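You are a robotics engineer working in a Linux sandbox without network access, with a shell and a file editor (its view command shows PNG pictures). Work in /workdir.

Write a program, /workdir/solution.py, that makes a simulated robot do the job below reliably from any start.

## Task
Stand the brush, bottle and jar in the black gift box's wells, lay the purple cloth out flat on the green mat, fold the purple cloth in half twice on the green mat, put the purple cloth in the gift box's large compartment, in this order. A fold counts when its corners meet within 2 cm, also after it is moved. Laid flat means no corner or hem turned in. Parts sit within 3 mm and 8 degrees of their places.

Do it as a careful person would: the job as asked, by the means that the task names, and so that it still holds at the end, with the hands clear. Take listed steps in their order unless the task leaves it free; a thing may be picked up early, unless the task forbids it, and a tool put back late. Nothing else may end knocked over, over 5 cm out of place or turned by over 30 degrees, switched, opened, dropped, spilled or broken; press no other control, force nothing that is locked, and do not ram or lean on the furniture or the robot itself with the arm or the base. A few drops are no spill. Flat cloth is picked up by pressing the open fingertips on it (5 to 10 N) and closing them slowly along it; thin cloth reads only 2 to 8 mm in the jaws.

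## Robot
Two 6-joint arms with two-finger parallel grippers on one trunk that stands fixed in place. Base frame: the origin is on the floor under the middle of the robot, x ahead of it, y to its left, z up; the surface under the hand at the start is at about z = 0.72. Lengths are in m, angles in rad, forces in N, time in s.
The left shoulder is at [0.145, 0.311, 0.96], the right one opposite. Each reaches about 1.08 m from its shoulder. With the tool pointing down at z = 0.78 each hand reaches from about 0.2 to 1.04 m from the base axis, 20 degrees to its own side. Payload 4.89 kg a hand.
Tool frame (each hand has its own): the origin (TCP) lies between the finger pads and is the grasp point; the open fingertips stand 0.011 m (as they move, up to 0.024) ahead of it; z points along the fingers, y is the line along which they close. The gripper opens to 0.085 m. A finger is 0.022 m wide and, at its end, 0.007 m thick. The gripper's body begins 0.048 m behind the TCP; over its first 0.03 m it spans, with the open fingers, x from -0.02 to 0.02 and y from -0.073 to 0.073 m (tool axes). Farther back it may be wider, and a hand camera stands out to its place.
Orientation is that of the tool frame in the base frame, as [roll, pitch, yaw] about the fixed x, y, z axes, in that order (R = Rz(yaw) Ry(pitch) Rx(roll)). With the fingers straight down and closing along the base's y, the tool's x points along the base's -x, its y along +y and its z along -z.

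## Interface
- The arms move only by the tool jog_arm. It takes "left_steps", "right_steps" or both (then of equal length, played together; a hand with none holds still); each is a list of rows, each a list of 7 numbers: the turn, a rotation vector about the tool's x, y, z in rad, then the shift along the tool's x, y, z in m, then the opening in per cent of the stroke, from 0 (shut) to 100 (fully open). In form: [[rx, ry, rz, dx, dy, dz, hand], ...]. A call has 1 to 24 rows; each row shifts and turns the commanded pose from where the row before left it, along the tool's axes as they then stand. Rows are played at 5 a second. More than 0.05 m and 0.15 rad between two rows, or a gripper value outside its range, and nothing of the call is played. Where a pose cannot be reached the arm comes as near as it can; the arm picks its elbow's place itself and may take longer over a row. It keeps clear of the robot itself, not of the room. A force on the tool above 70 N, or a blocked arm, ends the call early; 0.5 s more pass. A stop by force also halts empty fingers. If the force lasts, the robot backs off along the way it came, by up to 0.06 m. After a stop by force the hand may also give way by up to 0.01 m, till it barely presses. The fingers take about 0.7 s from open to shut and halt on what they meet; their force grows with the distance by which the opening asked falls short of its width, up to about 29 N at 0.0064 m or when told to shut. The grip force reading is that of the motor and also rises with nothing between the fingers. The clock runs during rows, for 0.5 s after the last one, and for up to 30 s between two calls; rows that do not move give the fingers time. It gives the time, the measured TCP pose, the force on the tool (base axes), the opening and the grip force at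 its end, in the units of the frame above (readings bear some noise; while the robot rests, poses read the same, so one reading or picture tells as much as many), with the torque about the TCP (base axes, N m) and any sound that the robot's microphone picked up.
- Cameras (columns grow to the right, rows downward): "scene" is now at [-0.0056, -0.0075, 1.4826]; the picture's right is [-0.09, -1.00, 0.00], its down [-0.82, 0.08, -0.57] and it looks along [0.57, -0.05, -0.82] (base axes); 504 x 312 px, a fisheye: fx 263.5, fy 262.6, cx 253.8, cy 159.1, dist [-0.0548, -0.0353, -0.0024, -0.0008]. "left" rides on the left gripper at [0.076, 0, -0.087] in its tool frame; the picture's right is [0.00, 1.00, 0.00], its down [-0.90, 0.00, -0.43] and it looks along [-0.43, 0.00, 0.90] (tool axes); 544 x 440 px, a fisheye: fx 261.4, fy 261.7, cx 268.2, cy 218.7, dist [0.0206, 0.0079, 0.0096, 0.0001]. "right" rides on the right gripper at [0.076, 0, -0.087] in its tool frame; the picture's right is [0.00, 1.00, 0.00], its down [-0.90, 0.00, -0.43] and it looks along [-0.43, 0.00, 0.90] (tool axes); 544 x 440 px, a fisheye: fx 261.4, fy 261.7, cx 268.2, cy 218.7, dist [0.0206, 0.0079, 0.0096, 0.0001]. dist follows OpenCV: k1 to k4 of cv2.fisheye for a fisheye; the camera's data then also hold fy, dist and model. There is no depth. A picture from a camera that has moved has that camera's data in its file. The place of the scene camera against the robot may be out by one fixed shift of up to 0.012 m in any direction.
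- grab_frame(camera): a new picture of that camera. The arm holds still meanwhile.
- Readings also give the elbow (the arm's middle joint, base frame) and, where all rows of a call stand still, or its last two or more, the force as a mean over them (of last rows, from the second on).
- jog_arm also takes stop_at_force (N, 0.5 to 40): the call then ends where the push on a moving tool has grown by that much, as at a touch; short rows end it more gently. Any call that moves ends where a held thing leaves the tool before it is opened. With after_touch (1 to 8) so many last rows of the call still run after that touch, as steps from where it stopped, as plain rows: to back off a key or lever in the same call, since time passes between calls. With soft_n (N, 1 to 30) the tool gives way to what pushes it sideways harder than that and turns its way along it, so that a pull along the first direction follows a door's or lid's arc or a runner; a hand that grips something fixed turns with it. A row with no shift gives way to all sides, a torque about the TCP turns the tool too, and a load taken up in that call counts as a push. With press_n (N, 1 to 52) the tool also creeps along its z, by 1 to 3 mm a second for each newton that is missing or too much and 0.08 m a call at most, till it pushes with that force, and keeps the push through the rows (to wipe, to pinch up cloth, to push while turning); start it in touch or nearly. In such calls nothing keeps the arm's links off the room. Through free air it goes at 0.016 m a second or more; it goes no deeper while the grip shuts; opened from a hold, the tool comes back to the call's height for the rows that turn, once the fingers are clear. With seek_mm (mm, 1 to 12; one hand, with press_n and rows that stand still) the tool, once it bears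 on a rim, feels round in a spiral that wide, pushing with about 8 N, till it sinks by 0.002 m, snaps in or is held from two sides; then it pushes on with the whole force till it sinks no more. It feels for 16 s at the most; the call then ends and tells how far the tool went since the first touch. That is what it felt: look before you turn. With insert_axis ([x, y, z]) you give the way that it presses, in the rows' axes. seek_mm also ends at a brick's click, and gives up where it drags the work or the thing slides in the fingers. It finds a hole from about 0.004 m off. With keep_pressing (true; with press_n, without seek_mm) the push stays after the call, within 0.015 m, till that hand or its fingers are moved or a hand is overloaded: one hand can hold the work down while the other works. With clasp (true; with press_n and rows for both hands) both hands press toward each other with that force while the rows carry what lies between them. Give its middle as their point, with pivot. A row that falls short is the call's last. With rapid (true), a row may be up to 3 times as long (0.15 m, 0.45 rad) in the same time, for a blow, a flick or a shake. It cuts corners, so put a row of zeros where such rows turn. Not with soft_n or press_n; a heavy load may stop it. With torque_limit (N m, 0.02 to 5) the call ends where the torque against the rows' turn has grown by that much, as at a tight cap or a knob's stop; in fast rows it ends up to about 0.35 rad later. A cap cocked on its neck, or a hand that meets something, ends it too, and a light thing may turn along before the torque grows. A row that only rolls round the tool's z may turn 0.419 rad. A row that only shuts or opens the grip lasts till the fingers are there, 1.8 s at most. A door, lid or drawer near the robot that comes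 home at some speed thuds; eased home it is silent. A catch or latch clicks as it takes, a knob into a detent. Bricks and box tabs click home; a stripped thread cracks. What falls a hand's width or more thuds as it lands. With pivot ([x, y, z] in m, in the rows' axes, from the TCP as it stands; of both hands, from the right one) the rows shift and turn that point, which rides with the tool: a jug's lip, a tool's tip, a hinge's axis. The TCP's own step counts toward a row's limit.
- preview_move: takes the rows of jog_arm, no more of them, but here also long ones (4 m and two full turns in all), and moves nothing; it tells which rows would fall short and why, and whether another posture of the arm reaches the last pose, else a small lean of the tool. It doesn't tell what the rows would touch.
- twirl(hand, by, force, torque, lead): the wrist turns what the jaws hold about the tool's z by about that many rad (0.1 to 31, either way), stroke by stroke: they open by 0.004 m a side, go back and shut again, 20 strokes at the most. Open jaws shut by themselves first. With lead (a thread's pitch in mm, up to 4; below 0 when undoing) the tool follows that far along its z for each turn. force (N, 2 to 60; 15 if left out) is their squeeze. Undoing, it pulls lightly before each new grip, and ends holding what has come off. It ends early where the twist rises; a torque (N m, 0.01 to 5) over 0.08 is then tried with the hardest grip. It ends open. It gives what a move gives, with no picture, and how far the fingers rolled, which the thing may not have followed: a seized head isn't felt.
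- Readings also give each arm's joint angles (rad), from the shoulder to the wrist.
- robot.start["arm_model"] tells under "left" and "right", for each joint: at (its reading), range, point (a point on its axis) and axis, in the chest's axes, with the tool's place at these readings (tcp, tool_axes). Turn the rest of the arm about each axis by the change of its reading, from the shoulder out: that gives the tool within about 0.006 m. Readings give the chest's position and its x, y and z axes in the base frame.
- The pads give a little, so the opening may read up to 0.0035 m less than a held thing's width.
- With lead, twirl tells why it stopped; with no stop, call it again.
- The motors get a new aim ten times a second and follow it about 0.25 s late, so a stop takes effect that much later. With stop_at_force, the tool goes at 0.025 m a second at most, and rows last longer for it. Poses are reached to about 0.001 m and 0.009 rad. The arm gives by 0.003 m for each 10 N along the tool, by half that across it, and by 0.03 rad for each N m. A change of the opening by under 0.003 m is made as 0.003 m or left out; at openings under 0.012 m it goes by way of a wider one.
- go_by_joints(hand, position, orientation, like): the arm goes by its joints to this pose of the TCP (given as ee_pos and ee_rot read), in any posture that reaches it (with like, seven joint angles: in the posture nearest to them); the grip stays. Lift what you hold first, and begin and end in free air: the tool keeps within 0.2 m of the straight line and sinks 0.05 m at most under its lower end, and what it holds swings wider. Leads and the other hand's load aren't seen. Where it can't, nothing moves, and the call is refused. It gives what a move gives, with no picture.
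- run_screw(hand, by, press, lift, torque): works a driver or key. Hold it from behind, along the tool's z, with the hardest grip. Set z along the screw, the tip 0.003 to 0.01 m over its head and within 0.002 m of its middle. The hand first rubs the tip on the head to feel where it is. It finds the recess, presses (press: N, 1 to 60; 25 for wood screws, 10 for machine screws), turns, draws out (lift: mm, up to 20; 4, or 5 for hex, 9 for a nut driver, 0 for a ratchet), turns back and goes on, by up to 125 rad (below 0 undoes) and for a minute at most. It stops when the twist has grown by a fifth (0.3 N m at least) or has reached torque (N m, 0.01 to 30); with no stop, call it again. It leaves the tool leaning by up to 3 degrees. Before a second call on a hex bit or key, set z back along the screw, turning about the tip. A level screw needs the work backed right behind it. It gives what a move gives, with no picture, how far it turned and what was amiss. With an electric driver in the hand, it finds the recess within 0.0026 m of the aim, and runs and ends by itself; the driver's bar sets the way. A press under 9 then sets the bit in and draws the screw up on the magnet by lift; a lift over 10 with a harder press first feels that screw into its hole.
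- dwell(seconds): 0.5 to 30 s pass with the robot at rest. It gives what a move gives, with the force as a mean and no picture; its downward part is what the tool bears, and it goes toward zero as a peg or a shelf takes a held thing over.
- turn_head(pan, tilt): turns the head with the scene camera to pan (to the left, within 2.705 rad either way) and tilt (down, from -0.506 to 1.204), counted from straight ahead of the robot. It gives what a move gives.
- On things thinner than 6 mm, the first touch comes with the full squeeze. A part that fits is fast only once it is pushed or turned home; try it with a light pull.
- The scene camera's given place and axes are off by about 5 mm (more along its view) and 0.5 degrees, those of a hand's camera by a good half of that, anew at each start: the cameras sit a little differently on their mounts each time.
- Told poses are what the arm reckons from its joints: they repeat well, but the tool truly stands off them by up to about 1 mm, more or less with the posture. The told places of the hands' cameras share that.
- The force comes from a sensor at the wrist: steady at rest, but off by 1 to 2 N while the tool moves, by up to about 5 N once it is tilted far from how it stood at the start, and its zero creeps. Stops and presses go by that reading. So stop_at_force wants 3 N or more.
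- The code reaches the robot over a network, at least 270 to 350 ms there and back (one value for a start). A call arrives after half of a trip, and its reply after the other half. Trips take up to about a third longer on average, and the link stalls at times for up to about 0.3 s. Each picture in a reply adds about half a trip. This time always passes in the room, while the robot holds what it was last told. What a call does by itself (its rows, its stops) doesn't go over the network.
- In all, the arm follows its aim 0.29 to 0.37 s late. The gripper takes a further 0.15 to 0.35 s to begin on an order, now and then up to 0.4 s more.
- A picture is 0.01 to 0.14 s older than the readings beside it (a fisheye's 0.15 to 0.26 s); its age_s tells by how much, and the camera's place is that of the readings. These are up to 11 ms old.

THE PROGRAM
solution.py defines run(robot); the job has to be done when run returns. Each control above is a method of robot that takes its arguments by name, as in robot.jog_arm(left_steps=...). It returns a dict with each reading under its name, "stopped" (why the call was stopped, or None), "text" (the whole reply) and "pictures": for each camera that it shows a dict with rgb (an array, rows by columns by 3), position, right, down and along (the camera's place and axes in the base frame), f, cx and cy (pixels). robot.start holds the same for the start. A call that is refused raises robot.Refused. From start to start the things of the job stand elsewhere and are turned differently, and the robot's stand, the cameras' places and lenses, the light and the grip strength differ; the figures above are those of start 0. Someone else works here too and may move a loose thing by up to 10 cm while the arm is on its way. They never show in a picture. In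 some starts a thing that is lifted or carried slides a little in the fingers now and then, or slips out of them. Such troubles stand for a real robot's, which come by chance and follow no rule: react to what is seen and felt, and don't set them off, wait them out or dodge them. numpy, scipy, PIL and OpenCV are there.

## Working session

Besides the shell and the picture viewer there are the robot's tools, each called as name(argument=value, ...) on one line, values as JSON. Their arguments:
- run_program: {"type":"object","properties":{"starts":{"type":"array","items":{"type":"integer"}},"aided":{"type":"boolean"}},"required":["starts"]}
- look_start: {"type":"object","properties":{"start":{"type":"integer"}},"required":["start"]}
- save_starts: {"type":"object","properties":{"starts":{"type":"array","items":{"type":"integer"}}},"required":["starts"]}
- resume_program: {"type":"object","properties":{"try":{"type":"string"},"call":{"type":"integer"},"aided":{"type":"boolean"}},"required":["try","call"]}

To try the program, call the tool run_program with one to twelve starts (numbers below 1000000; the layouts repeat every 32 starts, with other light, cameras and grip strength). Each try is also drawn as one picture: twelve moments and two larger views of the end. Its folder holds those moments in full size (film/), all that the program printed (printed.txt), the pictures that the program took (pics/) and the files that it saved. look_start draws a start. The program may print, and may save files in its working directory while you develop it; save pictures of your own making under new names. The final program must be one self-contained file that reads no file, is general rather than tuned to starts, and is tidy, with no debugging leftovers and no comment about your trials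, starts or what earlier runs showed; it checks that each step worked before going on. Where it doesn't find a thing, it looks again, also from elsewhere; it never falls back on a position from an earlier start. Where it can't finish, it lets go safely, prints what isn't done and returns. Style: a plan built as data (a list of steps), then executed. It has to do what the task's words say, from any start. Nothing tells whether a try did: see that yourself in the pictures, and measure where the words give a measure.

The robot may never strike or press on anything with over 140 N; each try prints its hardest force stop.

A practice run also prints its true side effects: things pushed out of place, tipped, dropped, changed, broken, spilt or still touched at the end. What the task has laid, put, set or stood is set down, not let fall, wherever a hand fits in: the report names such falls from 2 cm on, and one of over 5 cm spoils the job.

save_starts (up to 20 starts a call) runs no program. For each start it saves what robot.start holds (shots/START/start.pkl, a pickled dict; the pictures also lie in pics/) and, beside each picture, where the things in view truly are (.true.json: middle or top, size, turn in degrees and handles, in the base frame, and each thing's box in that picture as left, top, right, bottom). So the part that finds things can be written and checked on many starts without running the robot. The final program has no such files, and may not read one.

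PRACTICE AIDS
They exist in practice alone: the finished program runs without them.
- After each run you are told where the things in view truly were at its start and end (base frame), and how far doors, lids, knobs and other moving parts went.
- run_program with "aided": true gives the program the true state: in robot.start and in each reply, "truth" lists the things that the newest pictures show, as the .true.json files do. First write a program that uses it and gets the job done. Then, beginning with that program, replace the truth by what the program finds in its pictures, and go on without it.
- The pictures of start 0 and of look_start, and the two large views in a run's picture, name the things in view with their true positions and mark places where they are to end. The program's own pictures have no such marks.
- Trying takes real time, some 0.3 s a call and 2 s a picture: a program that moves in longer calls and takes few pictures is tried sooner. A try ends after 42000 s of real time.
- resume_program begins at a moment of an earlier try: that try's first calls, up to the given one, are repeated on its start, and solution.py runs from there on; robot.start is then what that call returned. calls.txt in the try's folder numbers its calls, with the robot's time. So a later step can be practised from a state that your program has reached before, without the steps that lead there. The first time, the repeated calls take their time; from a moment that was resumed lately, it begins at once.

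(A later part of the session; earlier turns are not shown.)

```bash
cd /workdir && cat dev/sheet.py dev/arms.py
```

```text
# ---------------------------------------------------------------- seeing the cloth

SIDE = 0.287                 # the cloth's edge

Tip = namedtuple("Tip", "place angle inward")


def purpleness(view):
    red, blue, _ = view.tints()
    return np.minimum(red + blue - 0.36, 2 * np.minimum(red + 0.03, blue - 0.15))


class Outline:
    """The cloth's outline from above, anticlockwise in even steps."""

    STEP = 0.002

    def __init__(self, points, cut_off):
        closed = np.vstack([points, points[:1]])
        run = np.append(0, np.cumsum(np.linalg.norm(np.diff(closed, axis=0), axis=1)))
        self.points = np.stack([np.interp(np.arange(0, run[-1], self.STEP), run, column) for column in closed.T], 1)
        shape = (self.points * 1000).astype(np.float32)
        if cv2.contourArea(shape, oriented=True) < 0:
            self.points = self.points[::-1]
        moments = cv2.moments(shape)
        self.share = moments["m00"] * 1e-6 / SIDE ** 2
        self.centre = np.array([moments["m10"], moments["m01"]]) / moments["m00"] / 1000
        self.cut_off = cut_off
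        self.corners = self._fitted_corners()
        self.sides = np.linalg.norm(np.roll(self.corners, -1, 0) - self.corners, axis=1)
        self.gaps = np.array([length(self.nearest(corner) - corner) for corner in self.corners])

    def _fitted_corners(self):
        """Where straight lines through the middle parts of the four sides meet."""
        rough, lines = rectangle_round(self.points), []
        for start, end in zip(rough, np.roll(rough, -1, 0)):
            way, span = unit(end - start), length(end - start)
            along, inward = (self.points - start) @ way, (self.points - start) @ leftward(way)
            on_side = (np.abs(along / span - 0.5) < 0.36) & (inward < 0.03)
            if on_side.sum() < 12:
                return rough
            slope, offset = np.polyfit(along[on_side], inward[on_side], 1)
            normal = leftward(way) - np.clip(slope, -0.3, 0.3) * way
            lines.append((normal, normal @ start + offset))
        return np.array([np.linalg.solve([a[0], b[0]], [a[1], b[1]]) for a, b in zip(lines[-1:] + lines, lines)])

    def nearest(self, xy):
        return self.points[np.linalg.norm(self.points - xy, axis=1).argmin()]

    def depth(self, points):
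        """How far inside the outline each point lies."""
        shape = (self.points * 1000).astype(np.float32)
        return np.array([cv2.pointPolygonTest(shape, tuple(point * 1000), True) for point in points]) / 1000

    def tips(self, bluntest=2.4, span=0.024):
        """The places where the outline comes to a point."""
        steps = int(span / self.STEP)
        ahead, behind = (np.arctan2(*(np.roll(self.points, shift, 0) - self.points).T[::-1]) for shift in (-steps, steps))
        angles = (behind - ahead) % (2 * np.pi)
        sharpest = ndimage.minimum_filter1d(angles, 3 * steps // 2, mode="wrap")
        return [Tip(self.points[i], angles[i], heading(ahead[i] + angles[i] / 2))
                for i in np.flatnonzero((angles == sharpest) & (angles < max(bluntest, angles.min() + 0.01)))]

    def hems(self):
        """Pairs of tips that may be the two ends of one hem, each with how much speaks against that."""
        found = []
        for first, second in itertools.permutations(self.tips(2.5), 2):
            way, span = unit(second.place - first.place), length(second.place - first.place)
            if not 0.72 * SIDE < span < 1.08 * SIDE or leftward(way) @ (self.centre - first.place) < 0:
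                continue
            bulge = np.abs(self.depth(np.linspace(first.place, second.place, 12))).max()
            inward = [unit(leftward(way) + way), unit(leftward(way) - way)]
            skew = sum(abs(wrap(bearing(tip.inward) - bearing(ideal))) + 0.5 * abs(tip.angle - 1.65)
                       for tip, ideal in zip((first, second), inward))
            ends = [Tip(tip.place, tip.angle, unit(tip.inward + ideal)) for tip, ideal in zip((first, second), inward)]
            found.append((skew + 25 * bulge + 15 * max(0.0, 0.96 * SIDE - span), ends))
        return found


def cloth_outline(views, near, half=0.4, cell=0.0015, z=TABLE + 0.002):
    """The outline that all the views agree on, or None where they show no cloth."""
    chart = Chart(near, half, cell, z)
    score = np.min([np.where(view.shows(chart.points), view.sample(purpleness(view), chart.points), np.inf) for view in views], 0)
    unseen = np.isinf(score)
    mask = ndimage.binary_opening(ndimage.binary_closing((score > 0) & ~unseen, iterations=2))
    for points, area in chart.patches(mask)[:1]:
        if area > 0.003:
            columns, rows = chart.cells(points).round().astype(int).T
            cut_off = ndimage.binary_dilation(unseen, iterations=3, border_value=1)[rows, columns].any()
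            return Outline(ndimage.gaussian_filter1d(points, 1.0, axis=0, mode="wrap"), bool(cut_off))
    return None

# ---------------------------------------------------------------- the arms

STROKE = 0.085


def fingertip(opening):
    """How far the fingertips stand ahead of the TCP."""
    return 0.024 - 0.013 * (max(opening - 0.01, 0) / 0.075) ** 2


def gripper_blocks(opening):
    """The gripper with its camera as blocks (low and high corner) in the tool's frame, for y >= 0."""
    tip, gap = fingertip(opening), opening / 2
    return np.array([[(-0.011, gap, tip - 0.038), (0.011, gap + 0.0075, tip)],
                     [(-0.014, gap, tip - 0.045), (0.014, gap + 0.016, tip - 0.026)],
                     [(-0.02, gap, -0.048), (0.02, gap + 0.031, tip - 0.045)],
                     [(-0.02, 0, -0.078), (0.02, max(gap + 0.031, 0.06), -0.048)],
                     [(-0.042, 0, -0.3), (0.042, 0.046, -0.078)],
                     [(0.04, 0, -0.13), (0.1, 0.025, -0.078)]])


def clearance(q, opening, points):
    """How far a gripper at q keeps from the points, and (but for its fingertips) from the table."""
    blocks, tool = gripper_blocks(opening), frame_of(q)
    middles, halves = blocks.mean(1), (blocks[:, 1] - blocks[:, 0]) / 2
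    upward = tool.axes[2] * (1, np.sign(-tool.axes[2, 1]), 1)
    above = (q[2] + middles @ upward - halves @ np.abs(upward))[1:].min() - TABLE
    local = tool.inverse()(points)
    local[:, 1] = np.abs(local[:, 1])
    outside = np.abs(local[:, None] - middles) - halves
    apart = np.linalg.norm(np.maximum(outside, 0), axis=2) + np.minimum(outside.max(2), 0)
    return min(above - 0.01, apart.min(initial=1.0))


class Slip(Trouble):
    """What a hand held has left it."""


class Arms:
    """Both arms, moved through poses in the base frame."""

    UPPER_ARM, FOREARM = 0.425, 0.3922
    REACH = 0.800            # shoulder to first wrist joint, a little short of a straight elbow
    FOLDED = 0.165           # the same with the elbow bent as far as it goes
    WRIST_SIDE, WRIST_OUT, WRIST_BACK = 0.1333, 0.0997, 0.242
    ROLL = 2.9

    def __init__(self, robot):
        self.robot = robot
        self.readings = dict(robot.start)
        self.grip = {hand: STROKE for hand in HANDS}
        self.mount = {camera: np.zeros(6) for camera in HANDS + ("scene",)}
        chest = np.array(robot.start["chest position"])
        self.shoulder = {hand: chest + robot.start["arm_model"][hand]["point"][0] for hand in HANDS}

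    def call(self, control, **arguments):
        try:
            reply = getattr(self.robot, control)(**arguments)
        except self.robot.Refused as refusal:
            raise Trouble(f"{control} was refused: {refusal}") from None
        self.readings.update(reply)
        DBG.note(reply)  # dbg
        return reply

    def look(self, camera):
        picture = self.call("grab_frame", camera=camera)["pictures"][camera]
        view = View(picture, self.opening(camera) if camera in HANDS else None).remounted(self.mount[camera])
        DBG.saw(self, camera, view)  # dbg
        return view

    def place(self, hand):
        return np.array(self.readings[hand + "_ee_pos"], float)

    def frame(self, hand):
        return Frame(self.place(hand), Rotation.from_euler("xyz", self.readings[hand + "_ee_rot"]).as_matrix())

    def opening(self, hand):
        return self.readings[hand + "_opening"]

    def squeeze(self, hand):
        return self.readings[hand + "_grasp_force"]

    def pose(self, hand):
        q = pose_of(self.frame(hand))
        roll = self.readings[hand + "_joint angles"][6] * (1 if hand == "left" else -1)
        about = self.posture(hand, q)[0] + roll
        q[3] = about + wrap(q[3] - about)
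        return q

    def posture(self, hand, q):
        """The way the arm points with the hand at q, and how far out and up its forearm ends."""
        along = frame_of(q).axes[:, 2]
        wrist = q[:3] - self.WRIST_BACK * along - self.shoulder[hand]
        side = self.WRIST_SIDE * (1 if hand == "left" else -1)
        azimuth = bearing(wrist) + np.arcsin(np.clip(side / length(wrist[:2]), -1, 1))
        joint = wrist - self.WRIST_OUT * unit(np.cross(along, at_height(leftward(heading(azimuth)), 0)))
        return azimuth, np.array([joint[:2] @ heading(azimuth), joint[2]])

    def stretch(self, hand, q):
        """By how much q is too far for the arm."""
        return length(self.posture(hand, q)[1]) - self.REACH

    def cramp(self, hand, q):
        """By how much q is too near for the arm."""
        return self.FOLDED - length(self.posture(hand, q)[1])

    def links(self, hand, q):
        """Points along the forearm and the wrist with the hand at q."""
        azimuth, end = self.posture(hand, q)
        span = length(end)
        rise = np.arccos(np.clip((self.UPPER_ARM ** 2 + span ** 2 - self.FOREARM ** 2) / (2 * self.UPPER_ARM * span), -1, 1))
        in_plane = np.linspace(self.UPPER_ARM * heading(bearing(end) + rise), end, 6)
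        points = self.shoulder[hand] + in_plane @ np.array([at_height(heading(azimuth), 0), UP])
        aside = at_height(leftward(heading(azimuth)), 0) * self.WRIST_SIDE * (-1 if hand == "left" else 1)
        return np.vstack([points, points[-1] + aside / 2, points[-1] + aside, frame_of(q)(-UP * self.WRIST_BACK)])

    def apart(self, poses):
        """How much room is left between the two arms with the hands at these poses."""
        gripper = np.array([(0, 0, 0), (0, 0.04, -0.06), (0, -0.04, -0.06), (0.08, 0, -0.1), (0, 0, -0.16)])
        radii = np.append(np.full(9, 0.065), [0.03, 0.04, 0.04, 0.04, 0.055])
        first, second = (np.vstack([self.links(hand, q), frame_of(q)(gripper)]) for hand, q in poses.items())
        return (np.linalg.norm(first[:, None] - second, axis=2) - radii[:, None] - radii).min()

    def azimuth(self, hand, xy):
        return self.posture(hand, pose(xy, TABLE))[0]

    def unwound(self, hand, q, period=2 * np.pi):
        """Of the poses that do the same as q, the one that turns the wrist least."""
        ahead = self.posture(hand, q)[0]
        return shifted(q, yaw=ahead + wrap(q[3] - ahead, period) - q[3])

    def twist(self, hand, q):
        return abs(q[3] - self.posture(hand, q)[0])

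    def leaned(self, hand, q, way=None, most=1.2):
        """q, leaning further (outward, or along `way`) just enough to be reached; None if that fails."""
        way = unit(q[:2] - self.shoulder[hand][:2]) if way is None else way

        def excess(lean):
            return self.stretch(hand, q + pose((0, 0), 0, 0, way * lean))
        if excess(0.0) <= 0:
            return q
        if excess(most) > 0:
            return None
        return q + pose((0, 0), 0, 0, way * optimize.brentq(excess, 0.0, most, xtol=1e-3))

    def within_reach(self, hand, q):
        """The nearest pose to q that the arm reaches: leaning outward, and drawn in if that is too little."""
        inward = unit(self.shoulder[hand][:2] - q[:2])
        q = q + pose((0, 0), 0, 0, inward * np.clip(self.cramp(hand, q) / self.WRIST_BACK, 0, 0.5))
        most = max(1.2 - length(q[4:]), 0.01)
        for step in range(150):
            reached = self.leaned(hand, shifted(q, inward * 0.004 * step), most=most)
            if reached is not None:
                ahead = self.posture(hand, reached)[0]
                return shifted(reached, yaw=np.clip(q[3], ahead - self.ROLL, ahead + self.ROLL) - q[3])
        return q

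    def play(self, paths, **options):
        """Play one (pose, opening) a row for each hand named; returns why it stopped, or None."""
        rows = {hand: [] for hand in paths}
        for hand, path in paths.items():
            before = self.frame(hand)
            for q, opening in path:
                step = before.inverse() * frame_of(q)
                rows[hand].append([*Rotation.from_matrix(step.axes).as_rotvec(), *step.place, 100 * opening / STROKE])
                before = frame_of(q)
        count = len(next(iter(rows.values())))
        for first in range(0, count, 24):
            reply = self.call("jog_arm", **{hand + "_steps": rows[hand][first:first + 24] for hand in rows}, **options)
            for hand in rows:
                self.grip[hand] = paths[hand][min(first + 24, count) - 1][1]
            if reply.get("stopped"):
                "as much as was asked" in reply["stopped"] or DBG.log("stopped", reply["stopped"][:130])  # dbg
                return reply["stopped"]
        return None

    def paths(self, routes, step=0.045):
        """Each hand's poses, row by row and in step with the other, from where it is through its route."""
        paths = {hand: [self.pose(hand)] for hand in routes}
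        for leg in range(max(len(route) for route in routes.values())):
            ends = {hand: (paths[hand][-1], route[min(leg, len(route) - 1)]) for hand, route in routes.items()}
            count = 1
            while True:
                legs = {hand: [self.within_reach(hand, a + (b - a) * i / count) for i in range(1, count + 1)]
                        for hand, (a, b) in ends.items()}
                jumps = np.concatenate([np.diff([ends[hand][0]] + legs[hand], axis=0) for hand in legs])
                over = max(np.linalg.norm(jumps[:, :3], axis=1).max() / step,
                           np.linalg.norm(jumps[:, 3:], axis=1).max() / 0.135)
                if over <= 1 or count > 200:
                    break
                count = max(count + 1, int(count * over))
            for hand in routes:
                paths[hand] += legs[hand]
        return paths

    def meet(self, paths, room):
        """Whether the paths bring the arms nearer than that to each other, and nearer than they are."""
        still = {hand: self.pose(hand) for hand in HANDS}
        gaps = [self.apart({**still, **dict(zip(paths, row))}) for row in zip(*paths.values())]
        return min(gaps) < min(room, gaps[0] - 0.01)

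    def move(self, routes, grips=None, step=0.045, rest=0, **options):
        """Take each hand named through its list of poses; returns why it stopped, or None."""
        grips, paths = {**self.grip, **(grips or {})}, self.paths(routes, step)
        if self.meet(paths, -0.025):
            raise Trouble("the arms would get in each other's way")
        paths = {hand: path[1:] + [path[-1]] * rest for hand, path in paths.items()}
        stopped = self.play({hand: [(q, grips[hand]) for q in path] for hand, path in paths.items()}, **options)
        if stopped and "left the tool" in stopped:
            raise Slip("it slipped from the fingers")
        shortfall = max(length(self.place(hand) - paths[hand][-1][:3]) for hand in paths)
        if shortfall > 0.006 and not stopped: DBG.log("SHORT", {h: (np.round(self.pose(h), 3), np.round(paths[h][-1], 3)) for h in paths}, self.readings["text"][:200])  # dbg
        if shortfall > 0.02 and "stop_at_force" not in options:
            raise Trouble("an arm was held up on its way")
        return stopped

    def go(self, hand, *route, grip=None, **options):
        return self.move({hand: route}, None if grip is None else {hand: grip}, **options)

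    def set_grips(self, grips, rows=2):
        return self.play({hand: [(self.pose(hand), grip)] * rows for hand, grip in grips.items()})

    def raised(self, hand, z):
        """The hand's pose, lifted to z if it is lower."""
        return shifted(self.pose(hand), z=max(0.0, z - self.place(hand)[2]))
```

```bash
cd /workdir && cat dev/room.py dev/pinch.py
```

```text
# ---------------------------------------------------------------- the workplace

class Workplace:
    """What is known of the table, and the ways of looking at it."""

    HIGH = TABLE + 0.38      # over everything on and beside the table
    LOW = TABLE + 0.14       # over everything on the box's board
    HANDY = 0.55             # how far ahead of the robot both hands work best
    TABLE_END = 0.745        # from the mat's middle, past the box; tall furniture stands beyond

    def __init__(self, robot):
        self.arms = Arms(robot)
        self.mat = self.box = self.box_hand = None
        self.parts = {}

    def spot(self, out, along):
        """The place so far out from the mat's middle, and so far along toward the box."""
        return self.mat + out * self.out + along * self.to_box

    def parking(self, hand):
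        """Where a hand waits: high up before its shoulder, and well aside of the mat."""
        aside = self.arms.shoulder[hand][1]
        if self.box_hand:
            aside = max(aside, self.spot(self.middle, 0.5 if hand == self.box_hand else -0.45)[1], key=lambda y: y * aside)
        return pose((0.5, aside), self.HIGH + 0.08)

    def bring(self, poses, grip=None, staying=()):
        """Take hands to their poses over everything in the way; park any other that is not `staying`."""
        arms, routes, z = self.arms, {}, self.LOW
        for hand, q in poses.items():
            now = arms.pose(hand)
            z = max(q[2], self.HIGH if length(now[:2] - q[:2]) > 0.33 or now[2] > self.HIGH else self.LOW)
            routes[hand] = [arms.raised(hand, z), shifted(q, z=z - q[2]), q]
        parkers = {hand: [arms.raised(hand, z), self.parking(hand)] for hand in HANDS if hand not in poses
                   and hand not in staying and length(arms.pose(hand) - self.parking(hand)) > 0.03}
        if parkers and routes and arms.meet(arms.paths({**routes, **parkers}), 0.03):
            arms.move(parkers)
            parkers = {}
        if routes or parkers:
            arms.move({**routes, **parkers}, None if grip is None else dict.fromkeys(poses, grip), rest=2)

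    def park(self):
        self.bring({})

    def crowding(self, hand, q):
        """How deep the arm would come into the room beside the table with the hand at q."""
        points = self.arms.links(hand, q)
        beyond = (points[:, :2] - self.mat) @ self.to_box - self.TABLE_END + 0.08
        return max(0.0, np.minimum(beyond, self.HIGH - points[:, 2]).max())

    def handiest(self, xy):
        """The hand that works at xy with the least strain."""
        def strain(hand):
            q = pose(xy, TABLE + 0.05)
            return self.arms.stretch(hand, q) + 1.5 * self.crowding(hand, self.arms.within_reach(hand, q))
        return min(HANDS, key=strain)

    def views_of(self, hand, xy, z, turns):
        """Pictures with the hand above xy and its wrist turned several ways."""
        arms = self.arms
        ahead = arms.azimuth(hand, xy)
        turns = sorted(turns, reverse=bool(arms.pose(hand)[3] > ahead))
        views = []
        for turn in turns:
            self.bring({hand: pose(xy, z, ahead + turn)}, arms.grip[hand] if arms.squeeze(hand) > 3 else STROKE)
            views.append(arms.look(hand))
        return views

    def head_views(self, pans=(0.45, -0.45, 0.0), tilt=0.92):
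        self.park()
        views = []
        for pan in pans:
            self.arms.call("turn_head", pan=pan, tilt=tilt)
            views.append(self.arms.look("scene"))
        return views

    def survey(self, attempt):
        """Find the mat and the box with the head's camera."""
        views = self.head_views(np.array([0.45, -0.45, 0.0]) * (1 + 0.5 * attempt), 0.92 + 0.15 * (-1) ** attempt * attempt)
        corners = mat_corners(views)
        if corners is None:
            raise Trouble("the green mat is not in sight")
        self.mat = corners.mean(0)
        score, self.box = max((box_roughly(view, self.mat, 0.6) for view in views), key=lambda found: found[0])
        if score < 0.5:
            raise Trouble("the gift box is not in sight")
        ways = [unit(side) for side in corners - np.roll(corners, 1, 0)]
        self.to_box = max(ways, key=lambda way: way @ (self.box.place[:2] - self.mat))
        self.out = max(leftward(self.to_box), -leftward(self.to_box), key=lambda way: way[0])
        self.left = leftward(self.out)
        self.box_hand = "left" if self.to_box @ self.left > 0 else "right"
        self.middle = self.HANDY - self.mat @ self.out
        DBG.log("mat", self.mat, "out", self.out, "box", score, self.box.place)  # dbg

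    def calibrate(self, attempt):
        """Measure how each hand's camera sits on its mount, from views of the mat's lines."""
        arms = self.arms
        for hand in HANDS:
            offset = self.mat - arms.shoulder[hand][:2]
            centre = self.mat - unit(offset) * np.clip(length(offset) - 0.65, -0.06, 0.12)
            arms.mount[hand], views = np.zeros(6), []
            for turn, aside, height in ((-2.0, 0.07, 0.28), (0.0, -0.07, 0.28), (2.0, 0.07, 0.28), (2.2, -0.05, 0.14),
                                        (0.7, 0.06, 0.14), (-0.7, -0.06, 0.14), (-2.2, 0.0, 0.14)):
                xy = centre + aside * leftward(unit(offset))
                views += self.views_of(hand, xy, TABLE + height + 0.01 * attempt, [turn])
            error = mount_error(views, centre)
            DBG.log("mount", hand, error * 1000)  # dbg
            if length(error[:3]) > 0.016 or length(error[3:]) > 0.035:
                raise Trouble(f"the {hand} camera's views of the mat do not agree")
            arms.mount[hand] = error

    def find_box(self, hand):
        """Measure where the box stands now, looking wider for it if it has gone from its place."""
        for attempt in range(3):
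            wells = self.box((0.09, 0.0, 0.0))[:2]
            views = self.views_of(hand, wells, self.LOW + 0.01, (-1.57, 0.0, 1.57))
            box, share = box_closely(views, self.box)
            DBG.box(box, share)  # dbg
            if share > 0.45:
                moved, self.box = length(box.place - self.box.place), box
                if moved < 0.03:
                    return
            elif attempt == 0:
                view, = self.views_of(hand, self.box.place[:2], self.HIGH, [0.0])
                self.box = box_roughly(view, self.box.place, 0.15)[1]
            else:
                self.box = max((box_roughly(view, self.mat, 0.6) for view in self.head_views()), key=lambda f: f[0])[1]
        raise Trouble("the gift box could not be measured")

    def find_part(self, part):
        """Find roughly where a part is, with ever wider looks."""
        known = self.parts.get(part.name)
        centre = self.box.place[:2] if known is None else known.place[:2]
        away = unit(centre - self.arms.shoulder[self.handiest(centre)][:2])
        for xy in (centre, centre + 0.15 * away, (centre + self.mat) / 2, centre - 0.15 * away):
            views = self.views_of(self.handiest(xy), xy, self.HIGH - 0.03, (-2.0, 0.0, 2.0))
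            for each in PARTS:
                if each is part or each.name not in self.parts:
                    frame, overlap = spot_part(each, views, xy, 0.42)
                    DBG.part("spot", each, frame, overlap)  # dbg
                    if overlap > 0.45:
                        self.parts[each.name] = frame
                    elif each is part:
                        self.parts.pop(part.name, None)
            if part.name in self.parts:
                return
        raise Trouble(f"the {part.name} is not in sight")

    def measure_part(self, part, hand):
        """Measure a part from close by; False if it is not near where it was last seen."""
        for _ in range(3):
            xy = self.parts[part.name](UP * part.height / 2)[:2]
            views = self.views_of(hand, xy, self.LOW, (-1.57, 0.0, 1.57))
            frame, overlap = spot_part(part, views, xy, 0.14)
            if overlap > 0.45:
                frame, overlap = part_closely(part, views, frame, (1.5, 0.8))
            DBG.part("measure", part, frame, overlap)  # dbg
            if overlap <= 0.45:
                return False
            self.parts[part.name] = frame
            if length(frame(UP * part.height / 2)[:2] - xy) < 0.025 and overlap > 0.58:
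                return True
        return False

    def floor(self, xy):
        """How far above the table the fingertips would come to bear at xy."""
        inside = (np.abs(self.box.inverse()(at_height(xy, TABLE))[:2]) < BOX[:2] / 2).all()
        return self.box(COMPARTMENT)[2] - TABLE if inside else 0.0

    def obstacles(self, but=None):
        """Points on the box and on the parts."""
        rim = oblong(BOX[:2] - BOX_WALL, 0.004)[0]
        clouds = [self.box(at_height(rim, z)) for z in (BOX[2], BOX[2] - 0.012)]
        for part in PARTS:
            if part is not but and part.name in self.parts:
                points = np.vstack([piece.points for piece in part.pieces])
                if not part.round:
                    points = at_height(oblong((part.width, 0.1), 0.005)[0], part.height)
                clouds.append(self.parts[part.name](points))
        return np.vstack(clouds)

# ---------------------------------------------------------------- hands on the cloth

# The fingers are set down round `place`, `opening` apart along `inward`, and meet `shift` further that way.
Pinch = namedtuple("Pinch", "place inward opening shift", defaults=[0.0])


def pinch_at(edge, inward, margin, opening):
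    """A pinch whose outer finger starts `margin` inside the cloth's edge, while the inner one stands still."""
    return Pinch(edge + (margin + opening / 2) * inward, inward, opening, opening / 2)


class Moved(Trouble):
    """The cloth is no longer where it was seen."""


class Pincher:
    """Looks at the cloth, pinches it up, carries it and lets it go."""

    def __init__(self, room):
        self.room, self.arms = room, room.arms
        self.seen_at = None

    def holds(self, hand):
        return self.arms.grip[hand] == 0 and self.arms.opening(hand) > 0.001 and self.arms.squeeze(hand) > 3

    def holding(self):
        return [hand for hand in HANDS if self.holds(hand)]

    def fingertips(self, hand):
        return self.arms.frame(hand)(UP * fingertip(self.arms.opening(hand)))

    def watch(self, hand, xy, height=0.33, turns=(0.0,), z=TABLE + 0.002):
        """The cloth's outline as one hand's camera shows it from above xy, or None."""
        room, arms, views = self.room, self.arms, []
        for turn in turns:
            yaw = arms.azimuth(hand, xy) + turn
            over = pose(xy + heading(yaw) * (0.066 - 0.12 * height), TABLE + height, yaw)
            room.bring({hand: over}, STROKE, staying=self.holding())
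            views.append(arms.look(hand))
        return cloth_outline(views, xy, z=z)

    def find(self, near=None, **how):
        """The whole outline of the cloth, which lies free; looked for ever further afield."""
        room, xy = self.room, self.seen_at if near is None else near
        elsewhere = [room.spot(room.middle + out, along) for along in (-0.3, 0.05, 0.4) for out in (0.1, -0.12)]
        if xy is None:
            outline = cloth_outline(room.head_views(), room.mat, 0.8, 0.004)
            xy = elsewhere.pop(0) if outline is None else outline.centre
        for _ in range(10):
            outline = self.watch(room.handiest(xy), xy, **how)
            if outline is not None and not outline.cut_off:
                self.seen_at = outline.centre
                return outline
            if outline is not None:
                xy, how["height"] = outline.centre, min(how.get("height", 0.33) + 0.05, 0.45)
            elif elsewhere:
                xy, how["height"] = elsewhere.pop(0), 0.38
        raise Trouble("the purple cloth is not in sight")

    def tips_at(self, xy, height, yaw, lean, opening):
        """The pose with the fingertips over xy, the lowest of them `height` above the table."""
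        axes = frame_of(pose(xy, 0, yaw, lean)).axes
        rise = np.abs(axes[2, :2]) @ (0.011, opening / 2 + 0.007)
        place = at_height(xy, TABLE + height + rise) - axes[:, 2] * fingertip(opening)
        return pose(place, place[2], yaw, lean)

    def lean_for(self, hand, xy, height, opening=0.0, least=(0.0, 0.0)):
        """How the hand must lean, from `least` on outward, to have its fingertips there."""
        leans = least + np.arange(0, 1.2, 0.02)[:, None] * unit(xy - self.arms.shoulder[hand][:2])
        return next((lean for lean in leans if self.arms.stretch(hand, self.tips_at(xy, height, 0.0, lean, opening)) <= 0), leans[-1])

    def reaching(self, hand, xy, height, yaw, opening=0.0, lean=(0.0, 0.0)):
        """The same, leaning as the arm needs it, and higher where the gripper would meet something."""
        obstacles = self.room.obstacles()
        for extra in np.arange(0, 0.1, 0.004):
            q = self.tips_at(xy, height + extra, yaw, self.lean_for(hand, xy, height + extra, opening, lean), opening)
            if clearance(q, opening, obstacles) > -0.003:
                break
        return q

    def pinch_poses(self, hand, pinch, turn):
        """The ways to set both fingertips down for a pinch that is to be turned later, each with its cost."""
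        arms, obstacles, xy = self.arms, self.room.obstacles(), pinch.place
        for swing, side in itertools.product((0.0, -0.2, 0.2, -0.4, 0.4, -0.7, 0.7), (-1, 1)):
            yaw = arms.unwound(hand, pose(xy, TABLE, bearing(pinch.inward) + swing + side * np.pi / 2))[3]
            way = heading(yaw) * np.sign(heading(yaw) @ (xy - arms.shoulder[hand][:2]))
            way *= -1 if arms.cramp(hand, pose(xy, TABLE + 0.02)) > 0 else 1
            for lean in np.arange(0, 0.8, 0.04):
                q = self.tips_at(xy, self.room.floor(xy), yaw, way * lean, pinch.opening)
                if arms.stretch(hand, shifted(q, z=0.015)) <= -0.004 and arms.cramp(hand, q) <= 0:
                    free = clearance(q, pinch.opening, obstacles)
                    twist = max(arms.twist(hand, q), arms.twist(hand, shifted(q, yaw=turn)))
                    if free > 0.004 and twist < arms.ROLL - 0.1:
                        yield 2 * abs(swing) + lean + 0.15 * twist + 50 * max(0.01 - free, 0), q
                    break

    def best_poses(self, pinches, turn=0.0):
        """How awkward the pinches are at the least, and the poses for them; None if they cannot be made."""
        others = {hand: self.arms.pose(hand) for hand in self.holding() if hand not in pinches}
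        best = (np.inf, None)
        for choice in itertools.product(*(self.pinch_poses(hand, pinches[hand], turn) for hand in pinches)):
            cost, poses = sum(cost for cost, _ in choice), dict(zip(pinches, (q for _, q in choice)))
            if cost < best[0]:
                apart = self.arms.apart({**poses, **others}) if len(poses) + len(others) == 2 else 1.0
                cost += 20 * max(0.04 - apart, 0)
                if apart > 0.005 and cost < best[0]:
                    best = (cost, poses)
        return best

    def still_there(self, hand, outline, xy):
        """Whether the hand's camera shows the cloth round xy where the outline has it."""
        view, chart = self.arms.look(hand), Chart(xy, 0.07, 0.005, TABLE + 0.003)
        depth = outline.depth(chart.points[..., :2].reshape(-1, 2)).reshape(chart.size, -1)
        telling = view.shows(chart.points) & (np.abs(depth) > 0.007)
        wrong = ((view.sample(purpleness(view), chart.points) > 0) != (depth > 0))[telling]
        wrong.sum() > 3 and DBG.log("     still there", wrong.sum(), telling.sum())  # dbg
        return wrong.sum() <= 0.05 * telling.sum() + 3

    def touch_down(self, hand, force=4):
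        arms = self.arms
        arms.go(hand, shifted(arms.pose(hand), z=-0.035), step=0.008, stop_at_force=force)
        return arms.pose(hand)

    def across(self, hand, inward):
        """The way from the outer finger to the inner one."""
        line = unit(self.arms.frame(hand).axes[:2, 1])
        return line * np.sign(line @ inward)

    def nip(self, hand, pinch, press):
        """Press the open fingertips on the cloth, close them along it and lift; True if they hold."""
        arms, q, inward = self.arms, self.touch_down(hand), self.across(hand, pinch.inward)
        closing = [(shifted(q, inward * pinch.shift * (1 - gap / pinch.opening), fingertip(gap) - fingertip(pinch.opening)), gap)
                   for gap in np.linspace(pinch.opening, 0, 9)]
        try:
            arms.play({hand: closing[:1] * 3 + closing + closing[-1:] * 3}, press_n=press)
            pressed = (np.round(arms.readings[hand + "_force"], 1), round(arms.place(hand)[2] - TABLE, 4))  # dbg
            arms.go(hand, shifted(arms.pose(hand), z=0.015), step=0.008, rest=1)
        except Slip:
            pressed = "slip"  # dbg
            return False
        finally:  # dbg
            DBG.log("     nip", hand, q[3:].round(2), "from", round(pinch.opening, 3), "holds", arms.opening(hand), self.holds(hand), press, *locals().get("pressed", ()))  # dbg
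        return self.holds(hand) and arms.opening(hand) > 0.0014

    def approach(self, poses, openings, outline=None):
        """Bring the fingertips to just above their places; given an outline, see that the cloth has not been moved."""
        self.room.bring({hand: shifted(q, z=0.07) for hand, q in poses.items()}, STROKE, staying=self.holding())
        if outline and not all(self.still_there(hand, outline, q[:2]) for hand, q in poses.items()):
            raise Moved("the purple cloth has been moved")
        self.arms.move({hand: [shifted(q, z=0.035), shifted(q, z=0.018)] for hand, q in poses.items()}, openings, rest=2)

    def pinch(self, pinches, outline=None, turn=0.0, press=7, heel=0.0):
        """Take hold of the cloth, with a second and wider try for a hand that misses; `heel` lowers the outer finger."""
        arms, poses = self.arms, self.best_poses(pinches, turn)[1]
        if poses is None:
            raise Trouble("there is no room to pinch the purple cloth")
        poses = {hand: q + pose(-pinches[hand].inward * heel * 0.023, 0, 0, pinches[hand].inward * heel) for hand, q in poses.items()}
        self.approach(poses, {hand: pinches[hand].opening for hand in poses}, outline)
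        for hand, q in poses.items():
            first = pinches[hand]
            if not self.nip(hand, first, press):
                wider = first._replace(opening=min(first.opening + 0.012, STROKE), shift=first.shift * 1.25)
                arms.set_grips({hand: wider.opening})
                arms.go(hand, shifted(q, first.shift / 3 * first.inward, 0.018), rest=1)
                if not self.nip(hand, wider, press + 2):
                    raise Trouble("the fingers missed the purple cloth")

    def carry(self, legs, **options):
        """Take the hands through legs of {hand: pose}, and see that they still hold the cloth."""
        self.arms.move({hand: [leg[hand] for leg in legs] for hand in legs[0]}, **options)
        if not all(self.holds(hand) for hand in legs[0]):
            raise Slip("the purple cloth slipped from the fingers")

    def draw_out(self, ends, yaws, lead, hang, run, floor=0.0, last=0.008, lean=0.0, opening=0.0):
        """Lay the hanging cloth down behind the hands, which end at `ends`; its hem is first swept along for `run`."""
        path = ((hang + run + 0.03, hang + 0.035, 0.0), (hang + run, hang - 0.008, 0.0), (0.9 * hang + 0.25 * run, 0.9 * hang - 0.008, 0.0),
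                (0.45 * hang, 0.42 * hang, 0.5), (0.025, last + 0.014, 0.9), (0.0, last, 1.0))
        legs = [{hand: self.reaching(hand, end - lead * back, floor + height, yaws[hand], opening * (share == 1), -lead * lean * share)
                 for hand, end in ends.items()} for back, height, share in path]
        self.carry(legs[:1], rest=2)
        self.carry(legs[1:], step=0.025)

    def shake(self, hands):
        arms, swing = self.arms, 0.09 * self.room.out
        arms.play({hand: [(arms.within_reach(hand, shifted(arms.pose(hand), -swing * k)), 0.0) for k in (1, 0, 1, 0, 0)]
                   for hand in hands}, rapid=True)

    def let_go(self, hands, opening=0.045):
        arms = self.arms
        arms.set_grips(dict.fromkeys(hands, opening), 3)
        arms.move({hand: [shifted(arms.pose(hand), z=0.05)] for hand in hands})

    def unpinch(self, hand, inward, opening, press=4, pin=1.0):
        """Press the fingertips down and draw the outer one away, which smooths out a ridge."""
        q, inward = self.touch_down(hand, 3), self.across(hand, inward)
        opening = [(shifted(q, -inward * pin * gap / 2, fingertip(gap) - fingertip(0)), gap) for gap in np.linspace(0.012, opening, 7)]
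        self.arms.play({hand: opening + opening[-1:]}, press_n=press)
```

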